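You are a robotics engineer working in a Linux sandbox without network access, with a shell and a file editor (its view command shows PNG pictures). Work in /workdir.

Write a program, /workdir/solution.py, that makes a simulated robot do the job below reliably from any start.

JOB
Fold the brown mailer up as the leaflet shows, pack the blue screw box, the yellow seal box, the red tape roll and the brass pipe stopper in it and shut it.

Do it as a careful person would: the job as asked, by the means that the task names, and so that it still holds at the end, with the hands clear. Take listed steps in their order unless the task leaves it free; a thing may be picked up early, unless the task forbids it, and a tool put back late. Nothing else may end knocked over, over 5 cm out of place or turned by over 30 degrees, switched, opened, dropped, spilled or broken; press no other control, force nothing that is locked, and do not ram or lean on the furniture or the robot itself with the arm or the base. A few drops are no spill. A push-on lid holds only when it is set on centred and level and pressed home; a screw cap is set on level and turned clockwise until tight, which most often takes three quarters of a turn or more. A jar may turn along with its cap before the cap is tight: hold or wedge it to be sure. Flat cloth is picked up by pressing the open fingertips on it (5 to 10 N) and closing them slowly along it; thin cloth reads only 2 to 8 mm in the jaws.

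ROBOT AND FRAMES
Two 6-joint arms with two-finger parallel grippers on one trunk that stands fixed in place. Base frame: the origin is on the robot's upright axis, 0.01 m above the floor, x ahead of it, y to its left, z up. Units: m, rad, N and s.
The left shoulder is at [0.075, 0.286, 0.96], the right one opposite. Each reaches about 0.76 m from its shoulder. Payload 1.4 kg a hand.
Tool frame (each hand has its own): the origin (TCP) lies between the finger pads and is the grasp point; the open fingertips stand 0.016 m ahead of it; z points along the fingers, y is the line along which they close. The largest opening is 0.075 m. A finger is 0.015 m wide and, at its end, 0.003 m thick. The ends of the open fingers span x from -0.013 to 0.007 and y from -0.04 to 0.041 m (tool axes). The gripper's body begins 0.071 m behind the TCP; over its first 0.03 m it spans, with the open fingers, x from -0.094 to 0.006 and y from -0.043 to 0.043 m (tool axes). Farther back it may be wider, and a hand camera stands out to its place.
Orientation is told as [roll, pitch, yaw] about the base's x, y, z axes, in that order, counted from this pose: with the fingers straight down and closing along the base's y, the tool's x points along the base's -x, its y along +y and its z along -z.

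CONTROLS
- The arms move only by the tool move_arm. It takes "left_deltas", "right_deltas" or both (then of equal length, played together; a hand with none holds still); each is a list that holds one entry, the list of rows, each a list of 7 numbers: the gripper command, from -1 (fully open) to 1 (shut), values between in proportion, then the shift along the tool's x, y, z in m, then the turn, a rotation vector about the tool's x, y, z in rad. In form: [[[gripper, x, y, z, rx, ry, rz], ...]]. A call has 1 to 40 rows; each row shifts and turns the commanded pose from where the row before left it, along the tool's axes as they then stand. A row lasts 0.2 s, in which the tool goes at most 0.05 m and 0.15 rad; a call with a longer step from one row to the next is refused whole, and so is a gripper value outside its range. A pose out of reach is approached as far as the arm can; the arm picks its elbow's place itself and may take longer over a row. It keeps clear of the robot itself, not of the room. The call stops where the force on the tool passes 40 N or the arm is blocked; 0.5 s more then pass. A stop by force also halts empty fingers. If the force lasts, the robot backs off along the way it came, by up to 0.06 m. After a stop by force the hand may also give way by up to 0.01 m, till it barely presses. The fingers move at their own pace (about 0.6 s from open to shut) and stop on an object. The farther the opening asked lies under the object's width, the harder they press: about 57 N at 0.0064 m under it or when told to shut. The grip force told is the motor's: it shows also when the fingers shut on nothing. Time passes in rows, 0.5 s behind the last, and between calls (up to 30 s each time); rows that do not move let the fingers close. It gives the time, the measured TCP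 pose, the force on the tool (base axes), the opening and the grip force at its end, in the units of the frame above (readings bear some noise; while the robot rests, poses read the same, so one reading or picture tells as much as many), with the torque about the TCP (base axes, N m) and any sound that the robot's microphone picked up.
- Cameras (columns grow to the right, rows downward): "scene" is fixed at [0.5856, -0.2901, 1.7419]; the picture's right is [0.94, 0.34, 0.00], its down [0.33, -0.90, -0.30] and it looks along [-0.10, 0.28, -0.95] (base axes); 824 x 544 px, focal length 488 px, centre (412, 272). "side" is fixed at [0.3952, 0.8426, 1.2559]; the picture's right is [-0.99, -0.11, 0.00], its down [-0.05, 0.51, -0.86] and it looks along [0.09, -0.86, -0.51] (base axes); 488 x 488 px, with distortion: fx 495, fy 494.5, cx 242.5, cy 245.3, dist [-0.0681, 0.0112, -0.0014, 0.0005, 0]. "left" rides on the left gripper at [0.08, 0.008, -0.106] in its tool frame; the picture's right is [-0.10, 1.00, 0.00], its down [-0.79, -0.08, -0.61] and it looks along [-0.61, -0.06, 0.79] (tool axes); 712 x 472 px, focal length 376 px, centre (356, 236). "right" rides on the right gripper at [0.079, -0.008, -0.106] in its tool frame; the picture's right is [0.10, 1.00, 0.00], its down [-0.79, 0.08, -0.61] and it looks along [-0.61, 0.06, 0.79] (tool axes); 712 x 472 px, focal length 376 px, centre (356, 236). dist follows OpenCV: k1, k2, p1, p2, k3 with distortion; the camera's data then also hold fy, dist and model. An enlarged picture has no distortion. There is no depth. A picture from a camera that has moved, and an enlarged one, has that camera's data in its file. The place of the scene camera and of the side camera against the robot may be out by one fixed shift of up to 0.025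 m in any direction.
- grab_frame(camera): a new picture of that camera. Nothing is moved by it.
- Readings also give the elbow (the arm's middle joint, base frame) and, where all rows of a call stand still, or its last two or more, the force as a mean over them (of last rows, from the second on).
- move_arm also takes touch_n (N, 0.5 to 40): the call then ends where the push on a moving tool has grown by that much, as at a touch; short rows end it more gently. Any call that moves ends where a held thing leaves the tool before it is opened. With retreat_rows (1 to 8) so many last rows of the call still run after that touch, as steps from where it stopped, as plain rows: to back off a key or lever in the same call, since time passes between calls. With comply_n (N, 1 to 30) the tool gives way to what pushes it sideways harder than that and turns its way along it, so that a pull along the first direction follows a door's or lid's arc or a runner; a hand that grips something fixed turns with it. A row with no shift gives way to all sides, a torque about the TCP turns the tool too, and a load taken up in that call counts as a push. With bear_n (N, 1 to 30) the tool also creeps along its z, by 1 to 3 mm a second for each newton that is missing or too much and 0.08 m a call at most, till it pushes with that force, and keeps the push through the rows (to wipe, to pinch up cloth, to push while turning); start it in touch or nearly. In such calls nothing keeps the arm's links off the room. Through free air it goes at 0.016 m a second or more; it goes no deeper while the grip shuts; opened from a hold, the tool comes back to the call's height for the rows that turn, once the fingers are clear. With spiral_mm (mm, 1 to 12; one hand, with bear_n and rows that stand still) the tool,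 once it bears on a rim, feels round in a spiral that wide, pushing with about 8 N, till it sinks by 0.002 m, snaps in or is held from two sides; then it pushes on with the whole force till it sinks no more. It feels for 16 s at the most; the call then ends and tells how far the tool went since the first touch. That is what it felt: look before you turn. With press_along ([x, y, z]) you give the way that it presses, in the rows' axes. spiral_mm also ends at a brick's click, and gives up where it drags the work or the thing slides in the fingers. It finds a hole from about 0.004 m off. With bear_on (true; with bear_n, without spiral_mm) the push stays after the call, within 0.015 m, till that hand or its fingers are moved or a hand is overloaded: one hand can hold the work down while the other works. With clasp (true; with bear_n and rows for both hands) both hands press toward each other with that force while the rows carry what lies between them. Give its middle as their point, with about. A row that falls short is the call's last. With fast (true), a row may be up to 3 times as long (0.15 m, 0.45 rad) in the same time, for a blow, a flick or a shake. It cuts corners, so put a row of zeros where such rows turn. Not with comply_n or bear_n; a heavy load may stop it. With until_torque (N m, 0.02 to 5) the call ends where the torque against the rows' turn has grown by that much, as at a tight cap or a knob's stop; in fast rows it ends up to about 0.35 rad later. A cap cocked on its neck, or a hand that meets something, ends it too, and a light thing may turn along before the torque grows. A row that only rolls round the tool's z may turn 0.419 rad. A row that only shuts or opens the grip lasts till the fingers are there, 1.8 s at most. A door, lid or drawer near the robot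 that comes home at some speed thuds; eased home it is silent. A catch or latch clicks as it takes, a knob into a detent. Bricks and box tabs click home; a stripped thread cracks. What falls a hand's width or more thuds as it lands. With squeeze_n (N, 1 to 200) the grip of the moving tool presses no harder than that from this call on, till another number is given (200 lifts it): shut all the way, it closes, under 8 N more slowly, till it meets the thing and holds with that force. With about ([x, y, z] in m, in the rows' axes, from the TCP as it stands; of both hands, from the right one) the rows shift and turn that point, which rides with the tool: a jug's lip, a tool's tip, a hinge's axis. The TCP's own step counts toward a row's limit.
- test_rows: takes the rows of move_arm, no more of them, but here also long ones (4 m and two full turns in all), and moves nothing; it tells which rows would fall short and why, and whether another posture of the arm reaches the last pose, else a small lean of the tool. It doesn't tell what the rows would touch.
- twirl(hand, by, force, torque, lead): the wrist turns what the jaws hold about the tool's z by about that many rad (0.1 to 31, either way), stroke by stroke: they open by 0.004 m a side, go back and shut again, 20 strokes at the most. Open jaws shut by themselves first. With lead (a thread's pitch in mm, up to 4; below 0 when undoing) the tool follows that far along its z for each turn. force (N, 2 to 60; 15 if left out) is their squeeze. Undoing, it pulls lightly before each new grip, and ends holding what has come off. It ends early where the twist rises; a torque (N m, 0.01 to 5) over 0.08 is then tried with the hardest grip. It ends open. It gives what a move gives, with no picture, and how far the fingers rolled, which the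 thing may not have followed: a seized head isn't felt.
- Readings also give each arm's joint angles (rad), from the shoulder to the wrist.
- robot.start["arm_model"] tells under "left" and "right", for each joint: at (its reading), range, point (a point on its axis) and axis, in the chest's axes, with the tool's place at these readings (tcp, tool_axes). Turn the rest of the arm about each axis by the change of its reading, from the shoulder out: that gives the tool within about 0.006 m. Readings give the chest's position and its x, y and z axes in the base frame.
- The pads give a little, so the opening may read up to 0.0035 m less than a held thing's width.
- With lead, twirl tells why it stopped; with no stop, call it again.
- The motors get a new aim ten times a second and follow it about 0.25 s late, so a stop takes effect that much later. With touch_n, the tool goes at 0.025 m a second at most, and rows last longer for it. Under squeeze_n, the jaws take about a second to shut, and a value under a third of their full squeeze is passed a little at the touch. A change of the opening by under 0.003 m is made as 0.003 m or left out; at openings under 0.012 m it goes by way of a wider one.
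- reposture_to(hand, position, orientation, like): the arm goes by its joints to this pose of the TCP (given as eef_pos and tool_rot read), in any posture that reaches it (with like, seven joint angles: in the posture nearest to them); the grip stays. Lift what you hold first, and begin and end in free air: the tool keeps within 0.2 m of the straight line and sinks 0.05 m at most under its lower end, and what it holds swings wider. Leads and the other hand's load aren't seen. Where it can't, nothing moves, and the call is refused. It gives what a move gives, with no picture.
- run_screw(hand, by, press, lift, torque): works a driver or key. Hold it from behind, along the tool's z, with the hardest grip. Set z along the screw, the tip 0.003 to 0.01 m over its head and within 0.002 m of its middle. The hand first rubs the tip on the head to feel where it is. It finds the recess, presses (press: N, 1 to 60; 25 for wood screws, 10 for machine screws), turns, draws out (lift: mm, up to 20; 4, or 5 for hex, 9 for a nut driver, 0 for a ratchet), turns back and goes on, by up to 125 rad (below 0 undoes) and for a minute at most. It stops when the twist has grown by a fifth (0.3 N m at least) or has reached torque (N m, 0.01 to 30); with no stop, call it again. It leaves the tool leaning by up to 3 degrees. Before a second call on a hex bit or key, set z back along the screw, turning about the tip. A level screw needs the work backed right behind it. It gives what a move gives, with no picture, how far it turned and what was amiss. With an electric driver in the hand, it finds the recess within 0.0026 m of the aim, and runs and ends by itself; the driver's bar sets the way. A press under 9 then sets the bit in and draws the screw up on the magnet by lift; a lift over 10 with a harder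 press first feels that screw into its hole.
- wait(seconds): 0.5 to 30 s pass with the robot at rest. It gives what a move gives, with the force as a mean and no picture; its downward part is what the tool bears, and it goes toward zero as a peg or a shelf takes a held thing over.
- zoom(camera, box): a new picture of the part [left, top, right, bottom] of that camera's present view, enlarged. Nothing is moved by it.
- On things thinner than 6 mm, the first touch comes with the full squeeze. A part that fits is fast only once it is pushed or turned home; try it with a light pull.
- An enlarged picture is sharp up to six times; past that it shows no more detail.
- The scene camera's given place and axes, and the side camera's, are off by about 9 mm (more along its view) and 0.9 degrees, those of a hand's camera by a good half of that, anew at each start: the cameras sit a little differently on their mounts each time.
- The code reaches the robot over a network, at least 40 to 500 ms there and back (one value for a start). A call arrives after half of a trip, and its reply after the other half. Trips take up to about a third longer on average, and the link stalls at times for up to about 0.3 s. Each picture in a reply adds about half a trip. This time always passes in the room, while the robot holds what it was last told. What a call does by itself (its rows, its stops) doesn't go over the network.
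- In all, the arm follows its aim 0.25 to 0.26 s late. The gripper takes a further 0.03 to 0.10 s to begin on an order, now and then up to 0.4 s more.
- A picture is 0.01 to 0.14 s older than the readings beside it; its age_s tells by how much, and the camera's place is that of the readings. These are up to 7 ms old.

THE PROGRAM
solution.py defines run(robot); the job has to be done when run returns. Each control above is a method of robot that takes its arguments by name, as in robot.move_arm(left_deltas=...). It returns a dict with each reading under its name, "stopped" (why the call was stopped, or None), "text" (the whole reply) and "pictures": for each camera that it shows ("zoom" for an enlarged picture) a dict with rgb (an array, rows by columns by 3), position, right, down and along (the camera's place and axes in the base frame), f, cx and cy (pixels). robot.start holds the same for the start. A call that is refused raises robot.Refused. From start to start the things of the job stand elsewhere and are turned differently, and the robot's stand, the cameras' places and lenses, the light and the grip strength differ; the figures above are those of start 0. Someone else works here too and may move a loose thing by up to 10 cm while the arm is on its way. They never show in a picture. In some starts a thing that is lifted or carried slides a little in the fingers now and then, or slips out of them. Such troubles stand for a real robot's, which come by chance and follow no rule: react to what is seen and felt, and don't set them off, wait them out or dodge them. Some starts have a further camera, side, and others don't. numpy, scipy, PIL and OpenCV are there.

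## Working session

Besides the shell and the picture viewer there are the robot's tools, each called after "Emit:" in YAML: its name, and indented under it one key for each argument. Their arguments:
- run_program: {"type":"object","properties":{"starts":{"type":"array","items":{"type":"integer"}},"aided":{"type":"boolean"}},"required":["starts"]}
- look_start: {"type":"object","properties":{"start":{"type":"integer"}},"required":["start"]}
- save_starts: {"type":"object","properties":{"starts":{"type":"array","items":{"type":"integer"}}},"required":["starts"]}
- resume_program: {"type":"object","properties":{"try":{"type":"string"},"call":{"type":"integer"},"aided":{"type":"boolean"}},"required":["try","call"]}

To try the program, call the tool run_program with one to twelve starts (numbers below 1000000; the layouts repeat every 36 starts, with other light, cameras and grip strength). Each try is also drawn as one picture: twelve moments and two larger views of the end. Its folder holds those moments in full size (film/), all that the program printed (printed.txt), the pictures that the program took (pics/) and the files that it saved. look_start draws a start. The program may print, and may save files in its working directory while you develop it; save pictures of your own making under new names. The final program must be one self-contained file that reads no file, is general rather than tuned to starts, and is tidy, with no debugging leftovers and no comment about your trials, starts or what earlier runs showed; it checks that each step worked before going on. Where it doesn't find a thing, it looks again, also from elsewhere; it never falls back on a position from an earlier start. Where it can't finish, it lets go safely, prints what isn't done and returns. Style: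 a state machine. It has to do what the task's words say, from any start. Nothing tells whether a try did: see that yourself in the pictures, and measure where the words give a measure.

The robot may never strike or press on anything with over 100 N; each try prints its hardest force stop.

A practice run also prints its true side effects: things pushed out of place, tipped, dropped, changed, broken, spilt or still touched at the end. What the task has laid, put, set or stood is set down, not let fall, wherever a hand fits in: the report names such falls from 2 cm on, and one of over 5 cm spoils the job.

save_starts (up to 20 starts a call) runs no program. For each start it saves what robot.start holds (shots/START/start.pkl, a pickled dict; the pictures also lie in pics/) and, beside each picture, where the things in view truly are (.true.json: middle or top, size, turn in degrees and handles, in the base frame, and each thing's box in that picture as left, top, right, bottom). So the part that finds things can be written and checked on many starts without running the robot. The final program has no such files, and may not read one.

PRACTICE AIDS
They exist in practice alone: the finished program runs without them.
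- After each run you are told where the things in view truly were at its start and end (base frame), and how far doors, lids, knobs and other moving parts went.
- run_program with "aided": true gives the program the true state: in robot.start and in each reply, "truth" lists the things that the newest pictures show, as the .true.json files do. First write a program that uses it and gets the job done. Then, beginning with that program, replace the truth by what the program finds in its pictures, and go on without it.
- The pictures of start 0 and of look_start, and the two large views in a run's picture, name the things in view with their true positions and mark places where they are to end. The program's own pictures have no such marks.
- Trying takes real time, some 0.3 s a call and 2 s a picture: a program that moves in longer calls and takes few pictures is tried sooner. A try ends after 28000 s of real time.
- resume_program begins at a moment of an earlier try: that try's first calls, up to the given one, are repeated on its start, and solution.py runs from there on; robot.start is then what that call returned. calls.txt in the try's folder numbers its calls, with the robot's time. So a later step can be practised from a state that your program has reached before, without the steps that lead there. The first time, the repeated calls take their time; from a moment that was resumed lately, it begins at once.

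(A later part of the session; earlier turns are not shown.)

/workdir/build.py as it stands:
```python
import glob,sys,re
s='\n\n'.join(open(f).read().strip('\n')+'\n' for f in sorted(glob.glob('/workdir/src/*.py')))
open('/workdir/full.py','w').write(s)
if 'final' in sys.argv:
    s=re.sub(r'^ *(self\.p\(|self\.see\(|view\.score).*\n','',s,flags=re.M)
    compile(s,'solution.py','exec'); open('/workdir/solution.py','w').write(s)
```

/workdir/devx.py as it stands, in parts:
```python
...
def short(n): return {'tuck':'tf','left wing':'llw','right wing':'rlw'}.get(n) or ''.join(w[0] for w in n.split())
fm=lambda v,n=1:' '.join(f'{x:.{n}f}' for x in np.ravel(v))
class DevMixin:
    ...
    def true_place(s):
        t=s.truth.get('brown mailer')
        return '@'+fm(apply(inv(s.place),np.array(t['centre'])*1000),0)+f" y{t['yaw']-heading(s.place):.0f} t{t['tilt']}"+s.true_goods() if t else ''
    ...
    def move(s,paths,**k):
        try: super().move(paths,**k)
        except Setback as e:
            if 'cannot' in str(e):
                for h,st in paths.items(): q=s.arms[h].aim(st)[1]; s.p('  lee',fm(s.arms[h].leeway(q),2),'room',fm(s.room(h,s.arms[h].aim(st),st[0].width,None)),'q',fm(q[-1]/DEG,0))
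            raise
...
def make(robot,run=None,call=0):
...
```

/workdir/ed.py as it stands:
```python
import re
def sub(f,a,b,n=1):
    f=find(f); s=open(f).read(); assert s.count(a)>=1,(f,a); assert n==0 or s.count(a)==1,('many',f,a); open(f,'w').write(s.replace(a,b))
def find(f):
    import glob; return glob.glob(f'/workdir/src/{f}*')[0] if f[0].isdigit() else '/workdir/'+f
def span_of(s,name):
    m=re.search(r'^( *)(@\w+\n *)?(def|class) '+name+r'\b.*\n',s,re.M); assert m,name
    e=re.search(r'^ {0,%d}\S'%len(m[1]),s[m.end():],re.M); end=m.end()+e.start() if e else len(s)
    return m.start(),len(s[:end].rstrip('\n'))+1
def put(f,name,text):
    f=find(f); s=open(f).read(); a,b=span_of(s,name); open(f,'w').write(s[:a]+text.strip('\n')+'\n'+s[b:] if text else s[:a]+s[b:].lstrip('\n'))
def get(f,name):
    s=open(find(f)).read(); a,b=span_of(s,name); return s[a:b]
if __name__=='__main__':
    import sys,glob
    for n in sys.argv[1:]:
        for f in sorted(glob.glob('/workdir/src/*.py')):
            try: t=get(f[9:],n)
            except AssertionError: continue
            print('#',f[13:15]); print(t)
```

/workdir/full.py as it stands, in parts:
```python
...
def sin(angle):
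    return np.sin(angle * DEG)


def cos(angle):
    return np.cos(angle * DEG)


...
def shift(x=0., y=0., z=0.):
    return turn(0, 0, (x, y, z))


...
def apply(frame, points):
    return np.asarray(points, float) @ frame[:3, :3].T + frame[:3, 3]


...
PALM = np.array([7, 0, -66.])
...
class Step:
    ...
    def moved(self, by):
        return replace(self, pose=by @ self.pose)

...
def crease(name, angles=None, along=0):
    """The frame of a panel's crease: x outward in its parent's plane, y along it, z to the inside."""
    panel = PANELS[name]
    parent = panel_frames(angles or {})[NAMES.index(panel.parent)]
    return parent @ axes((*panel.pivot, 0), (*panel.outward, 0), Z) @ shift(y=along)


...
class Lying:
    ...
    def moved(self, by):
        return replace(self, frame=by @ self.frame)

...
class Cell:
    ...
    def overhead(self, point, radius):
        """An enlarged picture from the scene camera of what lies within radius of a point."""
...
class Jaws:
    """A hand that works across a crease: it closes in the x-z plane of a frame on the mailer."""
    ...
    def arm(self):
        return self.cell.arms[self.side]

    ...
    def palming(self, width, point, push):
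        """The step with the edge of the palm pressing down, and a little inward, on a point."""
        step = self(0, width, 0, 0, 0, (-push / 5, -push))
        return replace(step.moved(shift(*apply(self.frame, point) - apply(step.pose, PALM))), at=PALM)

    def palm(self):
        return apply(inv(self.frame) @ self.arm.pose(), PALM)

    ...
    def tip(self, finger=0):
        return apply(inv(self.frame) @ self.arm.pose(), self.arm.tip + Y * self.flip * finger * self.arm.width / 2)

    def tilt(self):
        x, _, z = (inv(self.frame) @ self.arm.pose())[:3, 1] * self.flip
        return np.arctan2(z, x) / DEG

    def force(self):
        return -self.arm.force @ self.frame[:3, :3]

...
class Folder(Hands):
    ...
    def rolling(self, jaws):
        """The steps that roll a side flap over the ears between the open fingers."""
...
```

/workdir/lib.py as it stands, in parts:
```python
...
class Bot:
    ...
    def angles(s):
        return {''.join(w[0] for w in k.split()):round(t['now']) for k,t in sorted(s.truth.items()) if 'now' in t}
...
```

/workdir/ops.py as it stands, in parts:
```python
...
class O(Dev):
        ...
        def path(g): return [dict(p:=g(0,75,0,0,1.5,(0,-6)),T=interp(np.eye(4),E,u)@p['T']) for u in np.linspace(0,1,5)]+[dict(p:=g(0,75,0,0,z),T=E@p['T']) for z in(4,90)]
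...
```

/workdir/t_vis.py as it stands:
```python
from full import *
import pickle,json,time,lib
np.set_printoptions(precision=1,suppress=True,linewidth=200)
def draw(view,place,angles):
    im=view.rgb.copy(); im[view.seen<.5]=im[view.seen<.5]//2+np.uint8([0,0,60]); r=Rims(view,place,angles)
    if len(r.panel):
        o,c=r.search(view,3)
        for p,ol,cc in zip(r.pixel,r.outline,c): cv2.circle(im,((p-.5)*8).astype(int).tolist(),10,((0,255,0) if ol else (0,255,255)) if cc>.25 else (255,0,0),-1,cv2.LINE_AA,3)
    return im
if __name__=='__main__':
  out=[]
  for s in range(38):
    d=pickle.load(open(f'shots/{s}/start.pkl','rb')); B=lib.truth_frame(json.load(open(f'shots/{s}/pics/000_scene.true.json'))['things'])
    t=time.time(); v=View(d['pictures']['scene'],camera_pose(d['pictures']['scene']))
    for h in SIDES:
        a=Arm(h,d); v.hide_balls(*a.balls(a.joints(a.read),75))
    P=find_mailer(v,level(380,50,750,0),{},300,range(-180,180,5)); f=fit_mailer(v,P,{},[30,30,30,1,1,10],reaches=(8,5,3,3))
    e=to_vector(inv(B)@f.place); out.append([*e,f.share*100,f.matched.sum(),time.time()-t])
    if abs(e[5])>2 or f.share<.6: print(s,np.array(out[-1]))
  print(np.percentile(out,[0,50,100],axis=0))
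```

View /workdir/pics/m.png

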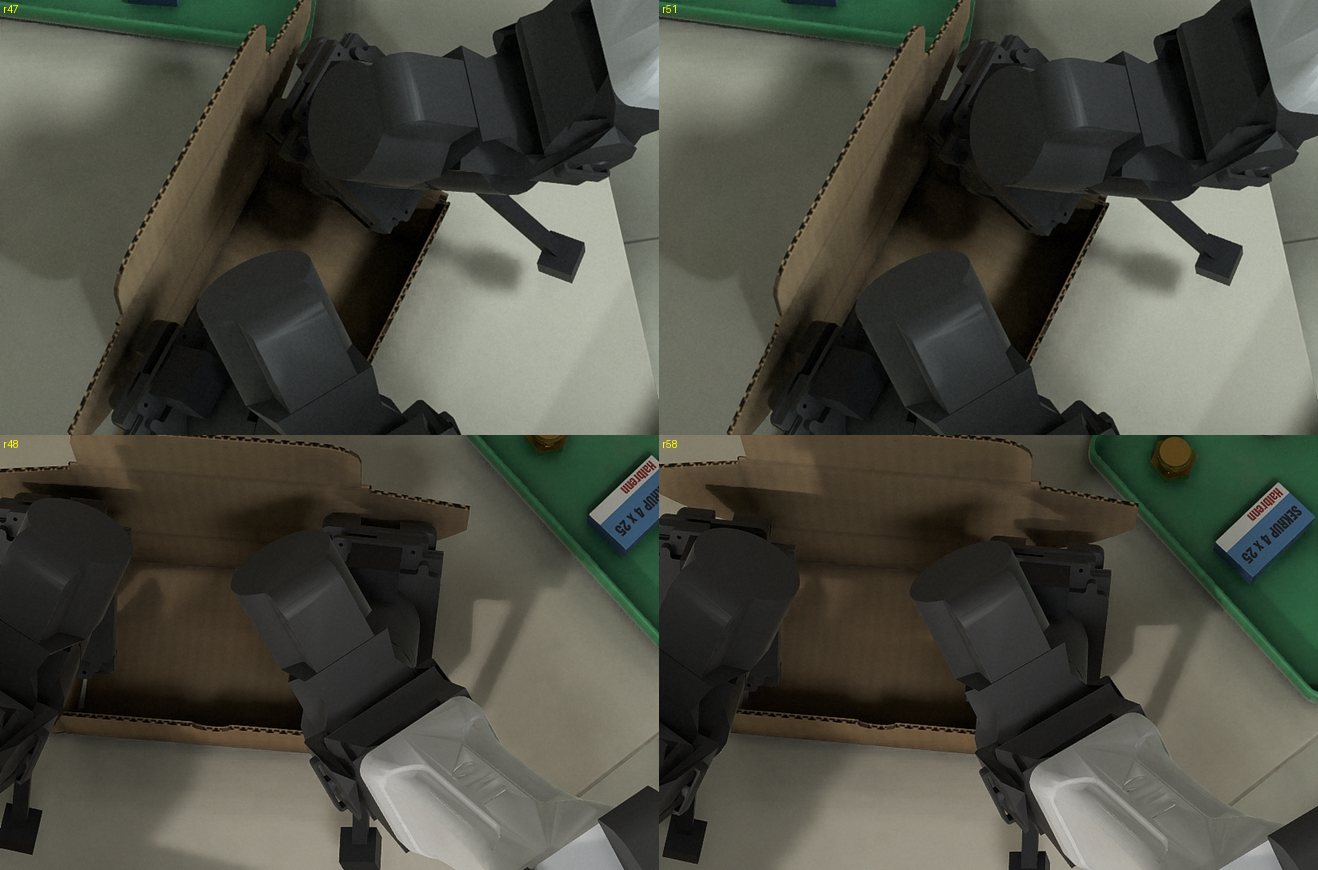

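```bash
cd /workdir && grep -h "roll \|press \[\|pump\|heard click\|== .*lock\|choose.*93 30" runs/09[3-6]_*/log.txt | sed 's/ blue:.*//; s/@.*//; s/lfe9. //' | cut -c1-100 | grep -v "^== " | awk '{$1="";print}' | head -130
```

```text
 left -1 -39 -90 80 0 ease 0.21 | -1 45 93 30 | -1 30 165 0
 c280 roll riw124 rwt52
 heard click, click
 c287 press [-11.4 -69.6 63.9] [ -1.9 -1.1 -26.6]
 right -1 39 93 10 0 ease 0.31 | 1 -45 -93 30 | 1 -30 -165 0
 c311 roll liw123 lwt53 riw92
 c318 press [-4.6 57.6 68.5] [ -3.8 -0.3 -26.7] liw106 lwt70 riw92
 c324 press [-5.2 57.2 69. ] [ -1.9 1.1 -25.7] liw109 lwt70 riw92
 heard click, click
 c330 press [-6.1 56.9 68.9] [ -1.8 2.7 -23.2] riw92
 red tape roll right 22 47 47 47.1 d -2 -4 0
 left -1 -43 -90 80 0 ease 0.20 | -1 45 93 30 | -1 25 165 0
 c287 roll riw124 rwt51
 heard click, click
 c294 press [-10.2 -60.4 65. ] [ -2.3 -1.6 -26.2] bw88
 right -1 39 93 10 0 ease 0.28 | 1 -45 -93 30 | 1 -30 -165 0
 c318 roll liw124 lwt52 riw92 rwt88
 c325 press [-6.7 58.8 67.9] [ -4.3 0.7 -29. ] liw103 lwt71 riw92 rwt88
 heard click, click
 c331 press [-7.9 58.1 66.1] [ -2.8 0.7 -28.3] riw92 rwt88
 red tape roll right 22 47 47 47.2 d -2 -4 0
 left -1 -39 -90 80 0 ease 0.24 | -1 45 93 30 | -1 30 165 0
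 c271 roll riw126 rwt47
 heard click, click
 c278 press [-11.2 -62.4 66.1] [ -1.7 -2.4 -23.3] riw95 rwt85
 right -1 39 93 10 0 ease 0.26 | 1 -45 -93 30 | 1 -25 -165 0
 c302 roll liw123 lwt53 riw92
 c309 press [-4.7 61.9 67.1] [ -3. -3.5 -30.3] liw110 lwt69 riw92
 heard click, click
 c315 press [-5.3 60.6 67.2] [ -1.4 1. -25.7] riw92
 red tape roll right 22 47 47 45.5 d -3 -4 0
 left -1 -43 -90 80 0 ease 0.21 | -1 45 93 30 | -1 30 165 0
 c304 roll lbe88 riw126 rwt49
 heard click, click
 c311 press [-11.1 -67.6 63.7] [ -2.6 -2.1 -26.5] lbe88
 right -1 39 93 10 0 ease 0.20 | 1 -45 -93 30 | 1 -25 -165 0
 c335 roll liw126 lwt49
 heard click, click
 c342 press [-7.5 58.2 66.3] [ -2.6 2.8 -22.5] liw94 lwt86
 red tape roll right 22 47 47 46.5 d -3 -5 0
 left -1 -39 -90 80 0 ease 0.22 | -1 42 93 30 | -1 30 165 0
 left -1 -43 -90 80 0 ease 0.19 | -1 42 93 30 | -1 30 165 0
 c355 roll riw123 rwt53
 heard click, click
 c362 press [-10.3 -64.3 65.8] [ -2.4 0.6 -26.6]
 right -1 39 93 10 0 ease 0.23 | 1 -45 -93 30 | 1 -30 -165 0
 c387 roll liw124 lwt50 riw92
 c394 press [-7.1 64.7 69.4] [ -3.3 3.3 -21.1] liw104 lwt71 riw92
 heard click, click
 c400 press [-7.7 64.8 68.6] [ -0.9 -0.2 -21.8] liw99 lwt82 riw92
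 red tape roll left 22 47 47 45.2 d -0 0 0
 left -1 -47 -90 80 0 ease 0.27 | -1 45 93 30 | -1 30 165 0
 left -1 -47 -90 80 0 ease 0.25 | -1 45 93 30 | -1 30 165 0
 left -1 -47 -90 80 0 ease 0.28 | -1 45 93 30 | -1 30 165 0
 left -1 -47 -90 80 0 ease 0.29 | -1 45 93 30 | -1 30 165 0
 left -1 -47 -90 80 0 ease 0.27 | -1 45 93 30 | -1 30 165 0
 c319 roll riw125 rwt54
 c326 press [-12.5 -62.9 64.9] [ -1.8 0.6 -26.9] riw105 rwt70
 c332 press [-12.9 -62.8 64.6] [ -2.1 0. -29.2] riw106 rwt70
 heard click, click
 c338 press [-13. -61.9 65.1] [ -2. -1.3 -26. ] riw98 rwt82
 right -1 39 93 10 0 ease 0.24 | 1 -45 -93 30 | 1 -30 -165 0
 c363 roll liw122 lwt55
 c370 press [-7.2 60.8 70.9] [ -2.5 1.6 -23.9] liw107 lwt70
 heard click, click
 c376 press [-9.1 61.6 68.4] [ -1.1 1.3 -23.6] liw97 lwt84
 red tape roll left 22 47 47 46.2 4.0 5.9 1.4 -5 d 2 1 0
 left -1 -47 -90 80 0 ease 0.33 | -1 45 93 30 | -1 30 165 0
 c306 roll riw123 rwt53
 heard click, click
 c313 press [-10.4 -61.2 65.9] [ -2.8 -0.5 -26. ]
 right -1 39 93 10 0 ease 0.31 | 1 -45 -93 30 | 1 -30 -165 0
 c337 roll liw123 lwt52 riw92
 heard click, click
 c344 press [-7.5 59.8 68.9] [ -2.7 1.6 -24.8] liw95 lwt86 riw92
 red tape roll left 14 47 47 52.0 5.3 6.9 0.9 -0 d -1 1 0
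 left -1 -47 -90 80 0 ease 0.16 | -1 45 93 30 | -1 30 165 0
 c332 roll riw123 rwt52
 c339 press [ -8.1 -66.5 66.4] [ -6.3 1.1 -29.5] riw102 rwt72
 heard click, click
 c345 press [ -9.3 -66.1 65.4] [ -2.6 -0.1 -27. ] riw99 rwt81
 right -1 39 93 10 0 ease 0.23 | 1 -45 -93 30 | 1 -25 -165 0
 c369 roll liw125 lwt51
 heard click, click
 c376 press [-5.9 65.9 67.3] [ -4.5 3.6 -21.2]
 red tape roll right 22 47 47 47.5 -3.2 -0.6 -0.4 -1 d 0 -2 0
 left -1 -43 -90 80 0 ease 0.28 | -1 45 93 30 | -1 30 165 0
 c300 roll lbe88 riw124 rwt50
 heard click, click
 c307 press [-14. -61. 66.2] [ -1.4 -1.3 -25.8] lbe88
 right -1 39 93 10 0 ease 0.24 | 1 -45 -93 30 | 1 -30 -165 0
 c331 roll liw124 lwt51
 c338 press [-8.5 60.4 70.3] [ -1.9 1.3 -22.2] liw107 lwt70
 heard click, click
 c344 press [-7.8 60.7 69.4] [ -2.6 3.7 -20.9] liw98 lwt81
 red tape roll left 38 47 47 51.9 2.0 7.1 4.7 -2 d -1 -2 0
 left -1 -47 -90 80 0 ease 0.21 | -1 42 93 30 | -1 30 165 0
 lock_right_wall lock_wall roll _told move move move send send send send send send
 left -1 -47 -90 80 0 ease 0.11 | -1 42 93 30
 c312 roll lbe88 riw121 rwt59
 c319 press [ -9.6 -65.6 70.7] [ -2.1 -1.2 -24.1] lbe88 riw100 rwt79
 heard click, click
 c325 press [ -9.3 -66.2 70.1] [ -3.3 0.1 -28.3] lbe88
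 right -1 33 93 10 0 ease 0.22 | 1 -45 -93 30 | 1 -30 -165 0
 c350 roll liw122 lwt58
 c357 press [-0.8 62.6 67.7] [ -1.2 3. -22.5] liw104 lwt71
 heard click, click
 c363 press [-0. 63.1 65.8] [ -2. 2.2 -22.9] liw92
 red tape roll right 22 47 47 47.6 -0.2 3.8 4.6 -0 d 2 -1 0
 left -1 -43 -90 80 0 ease 0.20 | -1 45 93 30 | -1 30 165 0
 c345 roll lbe85 riw123 rwt53
 c352 press [ -7.8 -65. 65.5] [ -1.1 -0.4 -28.4] lbe86 riw104 rwt71
 heard click, click
 c358 press [ -8. -65. 63.4] [ -2.4 -0.3 -27.2] lbe86
 right -1 39 93 10 0 ease 0.21 | 1 -42 -93 30 | 1 -25 -165 0
 c381 roll liw123 lwt53
 c388 press [-2.9 59. 68.8] [ -3.6 1. -22.8] liw105 lwt70
 heard click, click
 c394 press [-2.8 59.5 67.7] [ -1.2 1.4 -19.5] liw98 lwt83
 red tape roll right 22 47 47 47.5 -1.9 4.7 4.9 0 d -5 -5 0
 left -1 -47 -90 80 0 ease 0.21 | -1 42 93 30 | -1 30 165 0
 c278 roll riw123 rlw-2 rwt53
 c285 press [ -8.1 -63. 68.5] [ -1.2 -2.3 -27.4] riw104 rwt71
 c291 press [ -8.2 -64.1 67.3] [ -2.2 -2.6 -27.1] riw105 rwt70
 c297 press [ -8.6 -64.5 66.4] [ -2.4 -1.5 -26.5] riw109 rwt70
 c303 press [ -8.2 -64.4 66. ] [ -1.5 -2.7 -28.7] riw106 rwt70
 c309 press [ -8.3 -64.4 65.4] [ -2.4 -1.7 -28. ] riw107 rwt70
 left -1 -47 -90 80 0 ease 0.21 | -1 42 93 30
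 c329 roll riw119 rwt59
 c336 press [ -7.1 -76.3 65.1] [ -6.6 0.1 -28.5] riw100 rwt73
```

```bash
cd /workdir && python3 - <<'E'
import glob,re
for f in sorted(glob.glob('runs/09[3-6]_*/log.txt')):
    t=open(f).read()
    print(f[5:16],[int(m[2])-int(m[1]) for m in re.finditer(r'c(\d+) heard click.*\nS\d+ c(\d+) press',t)],end='; ')
E
cat > solution.py <<'F'
import sys; sys.path.insert(0,'/workdir')
from devx import *
def run(robot):
    c=make(robot,'96/79',278); side='right'
    j=Jaws(c,side,crease('right outer wall',along=30),-1,42)
    c.angles.update(c.rolling(j)[-1].angles)
    def tell(n):
        c.overhead(apply(c.place,(88,0,40)),25); t=c.truth
        o,a,b=(t.get(f'{side} {k}',{}).get('now',np.nan) for k in('outer wall','wall top','inner wall'))
        x=93.2+65*cos(o)+7*cos(o+a)+66*cos(o+a+b); z=65*sin(o)+7*sin(o+a)+66*sin(o+a+b)
        c.p(f'c{c.n} {n} w{j.arm.width:.1f} palm',fm(j.palm()),'F',fm(j.force(),0),f'| {o} {a} {b} tab {x:.1f} {z:.1f}',*[f"{short(k)}{t[k]['now']}" for k in ('right front ear','right back ear','front wall','back wall') if k in t])
    j.move([j.palming(0, (-3.5, j.palm()[1], z), push) for z, push in ((76, 4), (70, 10))],pace=5, spin=3, squeeze=6); tell('start')
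    for w,p,s in [(0,14,45),(0,24,5),(0,25,2),(14,25,45), (14,12,45),(10,12,45),(10,25,45), (14,12,45),(9.5,12,45),(9.5,25,45),(14,12,45),(9,12,45),(9,25,45),(14,25,45),(9,25,45),(14,25,45),(8,25,45),(14,25,45)]:
        j.move([j.palming(w,j.palm(),p)]*7,squeeze=s); tell((w,p,s))
F
python3 build.py
```

```text
093_start39 []; 093_start41 []; 093_start48 [3, 3]; 093_start53 [3, 4]; 094_start37 []; 094_start39 [3, 4]; 094_start40 []; 094_start41 [3, 2]; 094_start64 [3, 3]; 094_start66 []; 095_start37 []; 095_start40 [2, 2]; 095_start52 [2, 2]; 095_start66 [4, 3]; 096_start72 [2, 2]; 096_start74 [5, 2]; 096_start78 [2, 2]; 096_start79 []; 096_start80 []; 096_start81 [2, 2]; 096_start82 []; 096_start83 [4, 3]; 
```

Emit:
resume_program:
  try: "096_start79"
  call: 278
  aided: true

```text
start 79: the program ran to its end; ended at 907 s after 40 calls; force stops 0; side effects: order box left back ear is still touched; order box right side is still touched; order box right roll is still touched; picture: runs/097_start79/film.png
truly, at the start (base frame, m): brown mailer middle [0.343, 0.153, 0.76], turned -78.0 degrees; blue screw box middle [0.62, -0.083, 0.77], turned 118.0 degrees; brown mailer inside top [0.347, 0.153, 0.761], turned -78.0 degrees; yellow seal box middle [0.593, -0.163, 0.77], turned 118.0 degrees; red tape roll middle [0.706, -0.115, 0.77], turned 114.0 degrees; brass pipe stopper middle [0.682, -0.044, 0.772], turned 114.0 degrees; brown mailer right inner wall middle [0.383, -0.04, 0.76], turned to 0.0 degrees (shut 90.0, open 0.0); brown mailer front wall middle [0.256, 0.134, 0.76], turned to 0.0 degrees (shut 90.0, open 0.0); brown mailer right wall top middle [0.376, -0.006, 0.76], turned to 0.0 degrees (shut 90.0, open 0.0);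 brown mailer right front ear middle [0.281, 0.022, 0.76], turned to -0.0 degrees (shut 90.0, open 0.0); brown mailer right outer wall middle [0.369, 0.029, 0.76], turned to -0.0 degrees (shut 90.0, open 0.0); brown mailer left front ear middle [0.233, 0.247, 0.76], turned to -0.0 degrees (shut 90.0, open 0.0); brown mailer back wall middle [0.43, 0.171, 0.76], turned to -0.0 degrees (shut 90.0, open 0.0); brown mailer left outer wall middle [0.317, 0.276, 0.76], turned to -0.0 degrees (shut 90.0, open 0.0); brown mailer right back ear middle [0.452, 0.058, 0.76], turned to 0.0 degrees (shut 90.0, open 0.0); brown mailer left wall top middle [0.309, 0.311, 0.76], turned to 0.0 degrees (shut 90.0, open 0.0)
truly, at the end (base frame, m): brown mailer middle [0.425, 0.076, 0.76], turned -84.0 degrees; blue screw box middle [0.62, -0.083, 0.77], turned 118.0 degrees; brown mailer inside top [0.429, 0.077, 0.761], turned -84.0 degrees; yellow seal box middle [0.593, -0.163, 0.77], turned 118.0 degrees; red tape roll middle [0.706, -0.115, 0.77], turned 114.0 degrees; brass pipe stopper middle [0.682, -0.044, 0.772], turned 114.0 degrees; brown mailer right outer wall middle [0.435, -0.017, 0.792], turned to 89.7 degrees (shut 90.0, open 0.0); brown mailer right inner wall middle [0.434, -0.009, 0.795], turned to 106.7 degrees (shut 90.0, open 0.0); brown mailer right back ear middle [0.465, -0.01, 0.79], turned to 89.5 degrees (shut 90.0, open 0.0); brown mailer left back ear middle [0.447, 0.169, 0.79], turned to 89.9 degrees (shut 90.0, open 0.0); brown mailer right wall top middle [0.435, -0.014, 0.826], turned to 70.6 degrees (shut 90.0, open 0.0); brown mailer right front ear middle [0.402, -0.017, 0.792], turned to 89.5 degrees (shut 90.0, open 0.0); brown mailer left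 front ear middle [0.383, 0.16, 0.792], turned to 95.0 degrees (shut 90.0, open 0.0); brown mailer left outer wall middle [0.413, 0.202, 0.76], turned to 0.5 degrees (shut 90.0, open 0.0); brown mailer left wall top middle [0.409, 0.237, 0.76], turned to 0.3 degrees (shut 90.0, open 0.0); brown mailer left lid wing middle [0.469, 0.187, 0.88], turned to 0.1 degrees (shut 90.0, open 0.0)
truly, parts that move: brown mailer right inner wall turns from 90 (shut) to 0 (open) degrees: 0 at the start, 0 to 138.3 on the way, 106.7 at the end; brown mailer front wall turns from 90 (shut) to 0 (open) degrees: 0 at the start, 0 to 146.6 on the way, 86.8 at the end; brown mailer right wall top turns from 90 (shut) to 0 (open) degrees: 0 at the start, -2.9 to 72.3 on the way, 70.6 at the end; brown mailer right front ear turns from 90 (shut) to 0 (open) degrees: -0 at the start, -23.5 to 159.1 on the way, 89.5 at the end; brown mailer right outer wall turns from 90 (shut) to 0 (open) degrees: -0 at the start, -0.1 to 90.4 on the way, 89.7 at the end; brown mailer left front ear turns from 90 (shut) to 0 (open) degrees: -0 at the start, -23.5 to 160.4 on the way, 95 at the end; brown mailer back wall turns from 90 (shut) to 0 (open) degrees: -0 at the start, -0.1 to 91.4 on the way, 91.4 at the end; brown mailer left outer wall turns from 90 (shut) to 0 (open) degrees: -0 at the start, -0.1 to 0.6 on the way, 0.5 at the end
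```

```bash
cd /workdir && cat $(ls -d runs/* | tail -1)/log.txt
```

```text
c280 start w10.3 palm -5.0 -64.0 69.4 F -2 -2 -9 | 90.4 58.0 120.6 tab 85.6 2.7 rfe90.0 rbe90.0
c282 (0, 14, 45) w8.4 palm -4.9 -63.9 69.1 F -1 -5 -14 | 90.4 59.2 120.4 tab 86.7 2.5 rfe89.9 rbe89.9
c284 (0, 24, 5) w9.1 palm -5.6 -63.3 69.4 F -2 -2 -26 | 90.3 61.7 118.0 tab 86.7 2.3 rfe89.9 rbe89.9
c286 (0, 25, 2) w9.1 palm -5.1 -64.2 67.0 F -3 -2 -25 | 90.2 64.0 115.7 tab 86.6 2.0 rfe89.8 rbe89.8
c288 (14, 25, 45) w14.4 palm -7.8 -63.7 66.9 F -2 -1 -26 | 89.6 70.8 103.8 tab 80.4 1.7 rfe89.5 rbe89.5
c290 (14, 12, 45) w14.1 palm -8.3 -64.2 67.7 F -1 1 -16 | 89.7 69.2 105.9 tab 81.0 1.8 rfe89.5 rbe89.5
  c291 STOP stopped in row 3 (right hand): the held thing left the tool; the commanded pose is now the measured one
c293 (10, 12, 45) w9.5 palm -8.5 -63.0 68.3 F -2 -1 -19 | 90.0 69.0 111.0 tab 86.7 1.5 rfe89.6 rbe89.6
c295 (10, 25, 45) w9.5 palm -8.0 -63.1 65.8 F -5 -4 -28 | 90.0 69.9 110.2 tab 86.7 1.4 rfe89.6 rbe89.6
c297 (14, 12, 45) w14.4 palm -10.8 -63.7 67.8 F -3 3 -21 | 89.8 70.1 107.4 tab 83.7 1.5 rfe89.5 rbe89.5
c299 (9.5, 12, 45) w10.6 palm -9.3 -62.9 68.5 F -5 -1 -19 | 89.9 69.4 109.0 tab 84.8 1.5 rfe89.5 rbe89.6
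c301 (9.5, 25, 45) w10.6 palm -8.7 -63.5 65.7 F -4 -4 -28 | 89.9 69.5 108.9 tab 84.8 1.5 rfe89.5 rbe89.5
c303 (14, 12, 45) w13.7 palm -10.1 -62.9 67.9 F -2 2 -20 | 89.8 69.7 108.7 tab 84.8 1.5 rfe89.5 rbe89.5
  c304 STOP stopped in row 4 (right hand): the held thing left the tool; the commanded pose is now the measured one
c306 (9, 12, 45) w8.4 palm -9.5 -61.6 68.3 F -4 -2 -18 | 90.0 68.6 111.4 tab 86.7 1.6 rfe89.6 rbe89.6
c308 (9, 25, 45) w8.4 palm -9.4 -61.5 67.2 F 0 -10 -28 | 90.0 68.5 111.6 tab 86.8 1.6 rfe89.6 rbe89.6
c310 (14, 25, 45) w15.2 palm -10.5 -63.3 64.7 F -6 0 -29 | 89.5 72.3 101.2 tab 79.1 1.7 rfe89.5 rbe89.5
c312 (9, 25, 45) w11.8 palm -10.3 -62.8 65.2 F -8 -1 -33 | 89.9 69.6 106.9 tab 82.6 1.6 rfe89.5 rbe89.6
c314 (14, 25, 45) w14.1 palm -11.0 -62.4 65.6 F -6 -0 -33 | 89.8 70.5 106.5 tab 83.2 1.5 rfe89.5 rbe89.5
c316 (8, 25, 45) w9.1 palm -9.1 -62.8 65.2 F -5 -1 -31 | 90.0 69.8 110.3 tab 86.7 1.4 rfe89.6 rbe89.6
c318 (14, 25, 45) w14.1 palm -11.3 -61.9 66.0 F -2 -4 -31 | 89.7 70.6 106.7 tab 83.5 1.4 rfe89.5 rbe89.5
```

```bash
cd /workdir && python3 - <<'E'
s=open('solution.py').read()
s=s[:s.index("    for w,p,s in")]+"""    for w,p,s,L in [(0,14,45,0),(0,20,5,25),(0,20,5,50),(0,22,5,70),(0,22,5,90),(14,22,45,30)]:
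        j.move([replace(j.palming(w,j.palm(),p),at=PALM+L*np.array([.72,0,-.69]))]*7,squeeze=s); tell((w,p,s,L)); c.p(c.true_place(),fm(j.tip()))
"""
open('solution.py','w').write(s)
E
```

```text
(no output)
```

Emit:
resume_program:
  try: "096_start79"
  call: 278
  aided: true

```text
start 79: the program ran to its end; ended at 873 s after 14 calls; force stops 0; side effects: order box left back ear is still touched; order box right side is still touched; order box right inner is still touched; order box right roll is still touched; picture: runs/098_start79/film.png
truly, at the start (base frame, m): brown mailer middle [0.343, 0.153, 0.76], turned -78.0 degrees; blue screw box middle [0.62, -0.083, 0.77], turned 118.0 degrees; brown mailer inside top [0.347, 0.153, 0.761], turned -78.0 degrees; yellow seal box middle [0.593, -0.163, 0.77], turned 118.0 degrees; red tape roll middle [0.706, -0.115, 0.77], turned 114.0 degrees; brass pipe stopper middle [0.682, -0.044, 0.772], turned 114.0 degrees; brown mailer right inner wall middle [0.383, -0.04, 0.76], turned to 0.0 degrees (shut 90.0, open 0.0); brown mailer front wall middle [0.256, 0.134, 0.76], turned to 0.0 degrees (shut 90.0, open 0.0); brown mailer right wall top middle [0.376, -0.006, 0.76], turned to 0.0 degrees (shut 90.0, open 0.0); brown mailer right front ear middle [0.281, 0.022, 0.76], turned to -0.0 degrees (shut 90.0, open 0.0); brown mailer right outer wall middle [0.369, 0.029, 0.76], turned to -0.0 degrees (shut 90.0, open 0.0); brown mailer left front ear middle [0.233, 0.247, 0.76], turned to -0.0 degrees (shut 90.0, open 0.0); brown mailer back wall middle [0.43, 0.171, 0.76], turned to -0.0 degrees (shut 90.0, open 0.0); brown mailer left outer wall middle [0.317, 0.276, 0.76], turned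 to -0.0 degrees (shut 90.0, open 0.0); brown mailer right back ear middle [0.452, 0.058, 0.76], turned to 0.0 degrees (shut 90.0, open 0.0); brown mailer left wall top middle [0.309, 0.311, 0.76], turned to 0.0 degrees (shut 90.0, open 0.0)
truly, at the end (base frame, m): brown mailer middle [0.424, 0.072, 0.76], turned -84.0 degrees; blue screw box middle [0.62, -0.083, 0.77], turned 118.0 degrees; yellow seal box middle [0.593, -0.163, 0.77], turned 118.0 degrees; red tape roll middle [0.706, -0.115, 0.77], turned 114.0 degrees; brass pipe stopper middle [0.682, -0.044, 0.772], turned 114.0 degrees; brown mailer right outer wall middle [0.434, -0.021, 0.792], turned to 89.6 degrees (shut 90.0, open 0.0); brown mailer right inner wall middle [0.433, -0.012, 0.795], turned to 104.0 degrees (shut 90.0, open 0.0); brown mailer left back ear middle [0.446, 0.165, 0.79], turned to 88.9 degrees (shut 90.0, open 0.0); brown mailer right wall top middle [0.433, -0.018, 0.826], turned to 70.8 degrees (shut 90.0, open 0.0); brown mailer left front ear middle [0.383, 0.156, 0.792], turned to 95.1 degrees (shut 90.0, open 0.0); brown mailer right front ear middle [0.4, -0.021, 0.792], turned to 89.5 degrees (shut 90.0, open 0.0); brown mailer left outer wall middle [0.412, 0.197, 0.76], turned to 0.3 degrees (shut 90.0, open 0.0); brown mailer left wall top middle [0.408, 0.233, 0.76], turned to 0.3 degrees (shut 90.0, open 0.0); brown mailer left lid wing middle [0.468, 0.183, 0.88], turned to 0.1 degrees (shut 90.0, open 0.0); brown mailer back wall middle [0.48, 0.078, 0.792], turned to 91.3 degrees (shut 90.0, open 0.0); brown mailer right lid wing middle [0.49, -0.028, 0.88], turned to -1.4 degrees (shut 90.0, open 0.0)
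truly, parts that move: brown mailer right inner wall turns from 90 (shut) to 0 (open) degrees: 0 at the start, 0 to 122.9 on the way, 104 at the end; brown mailer front wall turns from 90 (shut) to 0 (open) degrees: 0 at the start, 0 to 0 on the way, 0 at the end; brown mailer right wall top turns from 90 (shut) to 0 (open) degrees: 0 at the start, 0 to 70.8 on the way, 70.8 at the end; brown mailer right front ear turns from 90 (shut) to 0 (open) degrees: -0 at the start, -0 to 90 on the way, 89.5 at the end; brown mailer right outer wall turns from 90 (shut) to 0 (open) degrees: -0 at the start, -0 to 90.4 on the way, 89.6 at the end; brown mailer left front ear turns from 90 (shut) to 0 (open) degrees: -0 at the start, -0 to 95.1 on the way, 95.1 at the end; brown mailer back wall turns from 90 (shut) to 0 (open) degrees: -0 at the start, -0 to 91.3 on the way, 91.3 at the end; brown mailer left outer wall turns from 90 (shut) to 0 (open) degrees: -0 at the start, -0 to 0.3 on the way, 0.3 at the end
```

```bash
cd /workdir && cat $(ls -d runs/* | tail -1)/log.txt
```

```text
c280 start w10.3 palm -5.2 -64.2 69.1 F -2 -3 -8 | 90.4 58.2 120.5 tab 85.7 2.7 rfe90.0 bw91.3
c282 (0, 14, 45, 0) w8.4 palm -4.7 -63.7 69.4 F -2 -4 -16 | 90.4 59.2 120.4 tab 86.7 2.5 rfe89.9 bw91.3
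@11 9 -3 y-0 t0 -5.1 -2.1 12.5
c284 (0, 20, 5, 25) w9.1 palm -6.4 -63.0 69.7 F -2 -2 -22 | 90.3 62.7 117.0 tab 86.6 2.2 rfe89.8 bw91.3
@11 9 -3 y-0 t0 -6.5 -0.6 13.7
c286 (0, 20, 5, 50) w9.5 palm -5.6 -64.0 68.2 F -4 2 -19 | 90.3 66.0 113.9 tab 86.7 1.8 rfe89.8 bw91.3
@11 9 -3 y-0 t0 -5.1 -2.0 11.7
c288 (0, 22, 5, 70) w9.5 palm -5.3 -63.7 68.0 F -5 4 -21 | 90.2 67.2 112.8 tab 86.7 1.7 rfe89.8 bw91.3
@11 9 -3 y-0 t0 -4.5 -1.5 11.8
c290 (0, 22, 5, 90) w10.3 palm -5.5 -63.8 67.7 F -6 7 -21 | 90.1 68.3 111.7 tab 86.7 1.6 rfe89.7 bw91.3
@11 9 -3 y-0 t0 -3.6 -1.3 11.8
c292 (14, 22, 45, 30) w14.1 palm -9.7 -62.6 68.4 F 0 3 -24 | 89.6 70.8 104.0 tab 80.6 1.7 rfe89.5 bw91.3
@11 9 -3 y-0 t0 -8.7 0.6 13.3
```

```bash
cd /workdir && python3 - <<'E'
from ed import *
put('60','palming','''
    def palming(self, width, point, push, tilt=0):
        """The step with the edge of the palm pressing down, and a little inward, on a point."""
        step = self(tilt, width, 0, 0, 0, (-push / 5, -push))
        return replace(step.moved(shift(*apply(self.frame, point) - apply(step.pose, PALM))), at=PALM)
''')
s=open('solution.py').read()
s=s[:s.index("    for w,p,s,L in")]+"""    j.move([j.palming(14,j.palm(),20)]*5); tell('open'); P=j.palm()
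    for t in (2,4,6,8,10,12,0):
        j.move([j.palming(14,P,22,t)]*2,spin=1); tell(t); c.p(c.true_place(),fm(j.tip()),fm(j.tilt()))
"""
open('solution.py','w').write(s)
E
python3 build.py
```

```text
(no output)
```

Emit:
resume_program:
  try: "096_start79"
  call: 278
  aided: true

```text
start 79: the program ran to its end; ended at 878 s after 19 calls; force stops 0; side effects: order box left back ear is still touched; order box right side is still touched; order box right roll is still touched; picture: runs/099_start79/film.png
truly, at the start (base frame, m): brown mailer middle [0.343, 0.153, 0.76], turned -78.0 degrees; blue screw box middle [0.62, -0.083, 0.77], turned 118.0 degrees; brown mailer inside top [0.347, 0.153, 0.761], turned -78.0 degrees; yellow seal box middle [0.593, -0.163, 0.77], turned 118.0 degrees; red tape roll middle [0.706, -0.115, 0.77], turned 114.0 degrees; brass pipe stopper middle [0.682, -0.044, 0.772], turned 114.0 degrees; brown mailer right inner wall middle [0.383, -0.04, 0.76], turned to 0.0 degrees (shut 90.0, open 0.0); brown mailer front wall middle [0.256, 0.134, 0.76], turned to 0.0 degrees (shut 90.0, open 0.0); brown mailer right wall top middle [0.376, -0.006, 0.76], turned to 0.0 degrees (shut 90.0, open 0.0); brown mailer right front ear middle [0.281, 0.022, 0.76], turned to -0.0 degrees (shut 90.0, open 0.0); brown mailer right outer wall middle [0.369, 0.029, 0.76], turned to -0.0 degrees (shut 90.0, open 0.0); brown mailer left front ear middle [0.233, 0.247, 0.76], turned to -0.0 degrees (shut 90.0, open 0.0); brown mailer back wall middle [0.43, 0.171, 0.76], turned to -0.0 degrees (shut 90.0, open 0.0); brown mailer left outer wall middle [0.317, 0.276, 0.76], turned to -0.0 degrees (shut 90.0,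 open 0.0); brown mailer right back ear middle [0.452, 0.058, 0.76], turned to 0.0 degrees (shut 90.0, open 0.0); brown mailer left wall top middle [0.309, 0.311, 0.76], turned to 0.0 degrees (shut 90.0, open 0.0)
truly, at the end (base frame, m): brown mailer middle [0.426, 0.074, 0.76], turned -83.0 degrees; blue screw box middle [0.62, -0.083, 0.77], turned 118.0 degrees; yellow seal box middle [0.593, -0.163, 0.77], turned 118.0 degrees; red tape roll middle [0.706, -0.115, 0.77], turned 114.0 degrees; brass pipe stopper middle [0.682, -0.044, 0.772], turned 114.0 degrees; brown mailer right outer wall middle [0.437, -0.019, 0.792], turned to 89.7 degrees (shut 90.0, open 0.0); brown mailer right inner wall middle [0.436, -0.011, 0.795], turned to 107.4 degrees (shut 90.0, open 0.0); brown mailer left back ear middle [0.446, 0.167, 0.79], turned to 88.2 degrees (shut 90.0, open 0.0); brown mailer right wall top middle [0.436, -0.016, 0.826], turned to 70.1 degrees (shut 90.0, open 0.0); brown mailer right front ear middle [0.403, -0.019, 0.792], turned to 89.5 degrees (shut 90.0, open 0.0); brown mailer left front ear middle [0.383, 0.157, 0.792], turned to 95.1 degrees (shut 90.0, open 0.0); brown mailer left outer wall middle [0.412, 0.199, 0.76], turned to 0.5 degrees (shut 90.0, open 0.0); brown mailer left wall top middle [0.408, 0.235, 0.76], turned to 0.3 degrees (shut 90.0, open 0.0); brown mailer left lid wing middle [0.468, 0.185, 0.88], turned to 0.1 degrees (shut 90.0, open 0.0); brown mailer back wall middle [0.482, 0.08, 0.792], turned to 91.2 degrees (shut 90.0, open 0.0); brown mailer right lid wing middle [0.493, -0.025, 0.88], turned to -1.2 degrees (shut 90.0, open 0.0)
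truly, parts that move: brown mailer right inner wall turns from 90 (shut) to 0 (open) degrees: 0 at the start, 0 to 122.9 on the way, 107.4 at the end; brown mailer front wall turns from 90 (shut) to 0 (open) degrees: 0 at the start, 0 to 0 on the way, 0 at the end; brown mailer right wall top turns from 90 (shut) to 0 (open) degrees: 0 at the start, 0 to 70.2 on the way, 70.1 at the end; brown mailer right front ear turns from 90 (shut) to 0 (open) degrees: -0 at the start, -0 to 90 on the way, 89.5 at the end; brown mailer right outer wall turns from 90 (shut) to 0 (open) degrees: -0 at the start, -0 to 90.4 on the way, 89.7 at the end; brown mailer left front ear turns from 90 (shut) to 0 (open) degrees: -0 at the start, -0 to 95.1 on the way, 95.1 at the end; brown mailer back wall turns from 90 (shut) to 0 (open) degrees: -0 at the start, -0 to 91.4 on the way, 91.2 at the end; brown mailer left outer wall turns from 90 (shut) to 0 (open) degrees: -0 at the start, -0 to 0.5 on the way, 0.5 at the end
```

```bash
cd /workdir && cat $(ls -d runs/* | tail -1)/log.txt
```

```text
c280 start w10.3 palm -4.9 -64.1 68.8 F -2 -2 -8 | 90.4 58.0 120.6 tab 85.6 2.7 rfe90.0 bw91.3
c282 open w14.4 palm -7.1 -63.3 69.4 F -4 1 -25 | 89.8 63.9 110.7 tab 80.7 2.4 rfe89.7 bw91.3
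c284 2 w15.2 palm -7.8 -64.4 67.8 F -7 1 -27 | 89.8 70.2 105.2 tab 81.3 1.6 rfe89.7 bw91.3
@11 9 -3 y-0 t0 -6.7 -3.2 10.5 1.2
c286 4 w15.6 palm -10.2 -62.7 68.9 F -6 -0 -26 | 89.9 70.0 105.4 tab 81.3 1.6 rfe89.7 bw91.3
@11 9 -3 y-0 t0 -8.3 -1.2 12.0 2.4
c288 6 w14.8 palm -10.8 -63.1 69.9 F -7 0 -27 | 90.0 69.2 107.0 tab 82.3 1.6 rfe89.7 bw91.3
@11 9 -3 y-0 t0 -7.0 -1.9 12.7 4.3
c290 8 w14.4 palm -11.4 -62.9 69.0 F -6 -2 -26 | 90.0 69.1 109.1 tab 84.6 1.5 rfe89.7 bw91.3
@11 9 -3 y-0 t0 -5.8 -1.6 12.0 5.9
c292 10 w15.2 palm -11.9 -62.7 69.1 F -6 -1 -26 | 90.0 69.1 109.7 tab 85.3 1.5 rfe89.7 bw91.3
@11 9 -3 y-0 t0 -5.0 -1.3 12.4 7.0
c294 12 w15.6 palm -11.9 -64.0 67.9 F -7 2 -25 | 90.1 69.3 110.7 tab 86.6 1.5 rfe89.6 bw91.3
@11 9 -3 y-0 t0 -2.3 -3.0 11.1 9.4
  c295 STOP stopped in row 5 (right hand): the held thing left the tool; the commanded pose is now the measured one
c297 0 w12.9 palm -9.4 -60.0 68.3 F 0 -4 -24 | 89.7 70.1 107.4 tab 83.7 1.5 rfe89.5 bw91.2
@10 11 -3 y1 t0 -8.6 3.2 13.1 -0.6
```

```bash
cd /workdir && python3 ed.py moment rest_after && python3 - <<'E'
s=open('solution.py').read()
s=s[:s.index("    j.move([j.palming(14,j.palm(),20)]")]+"""    P=j.palm()
    for t,p in ((0,8),(7,8),(7,13),(7,18),(7,21),(7,24),(7,27),(7,30),(9,30),(4,30)):
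        j.move([j.palming(14,P,p,t)]*7,spin=2); tell((t,p)); c.p(c.true_place(),fm(j.tip()),fm(j.tilt()))
"""
open('solution.py','w').write(s)
E
```

```text
# 30
def moment(name, angle, rest=0):
    """The N mm that it takes to bend a crease on from its rest to this angle."""
    length = np.ptp(dot(np.array(PANELS[name].outline), PANELS[name].outward[::-1]))
    return 2.8 * length * (angle - max(rest, rest_after(angle - 15))) * DEG

# 30
def rest_after(angle):
    """The angle to which a crease springs back after it has been held at this one for a while."""
    return .6 * angle
```

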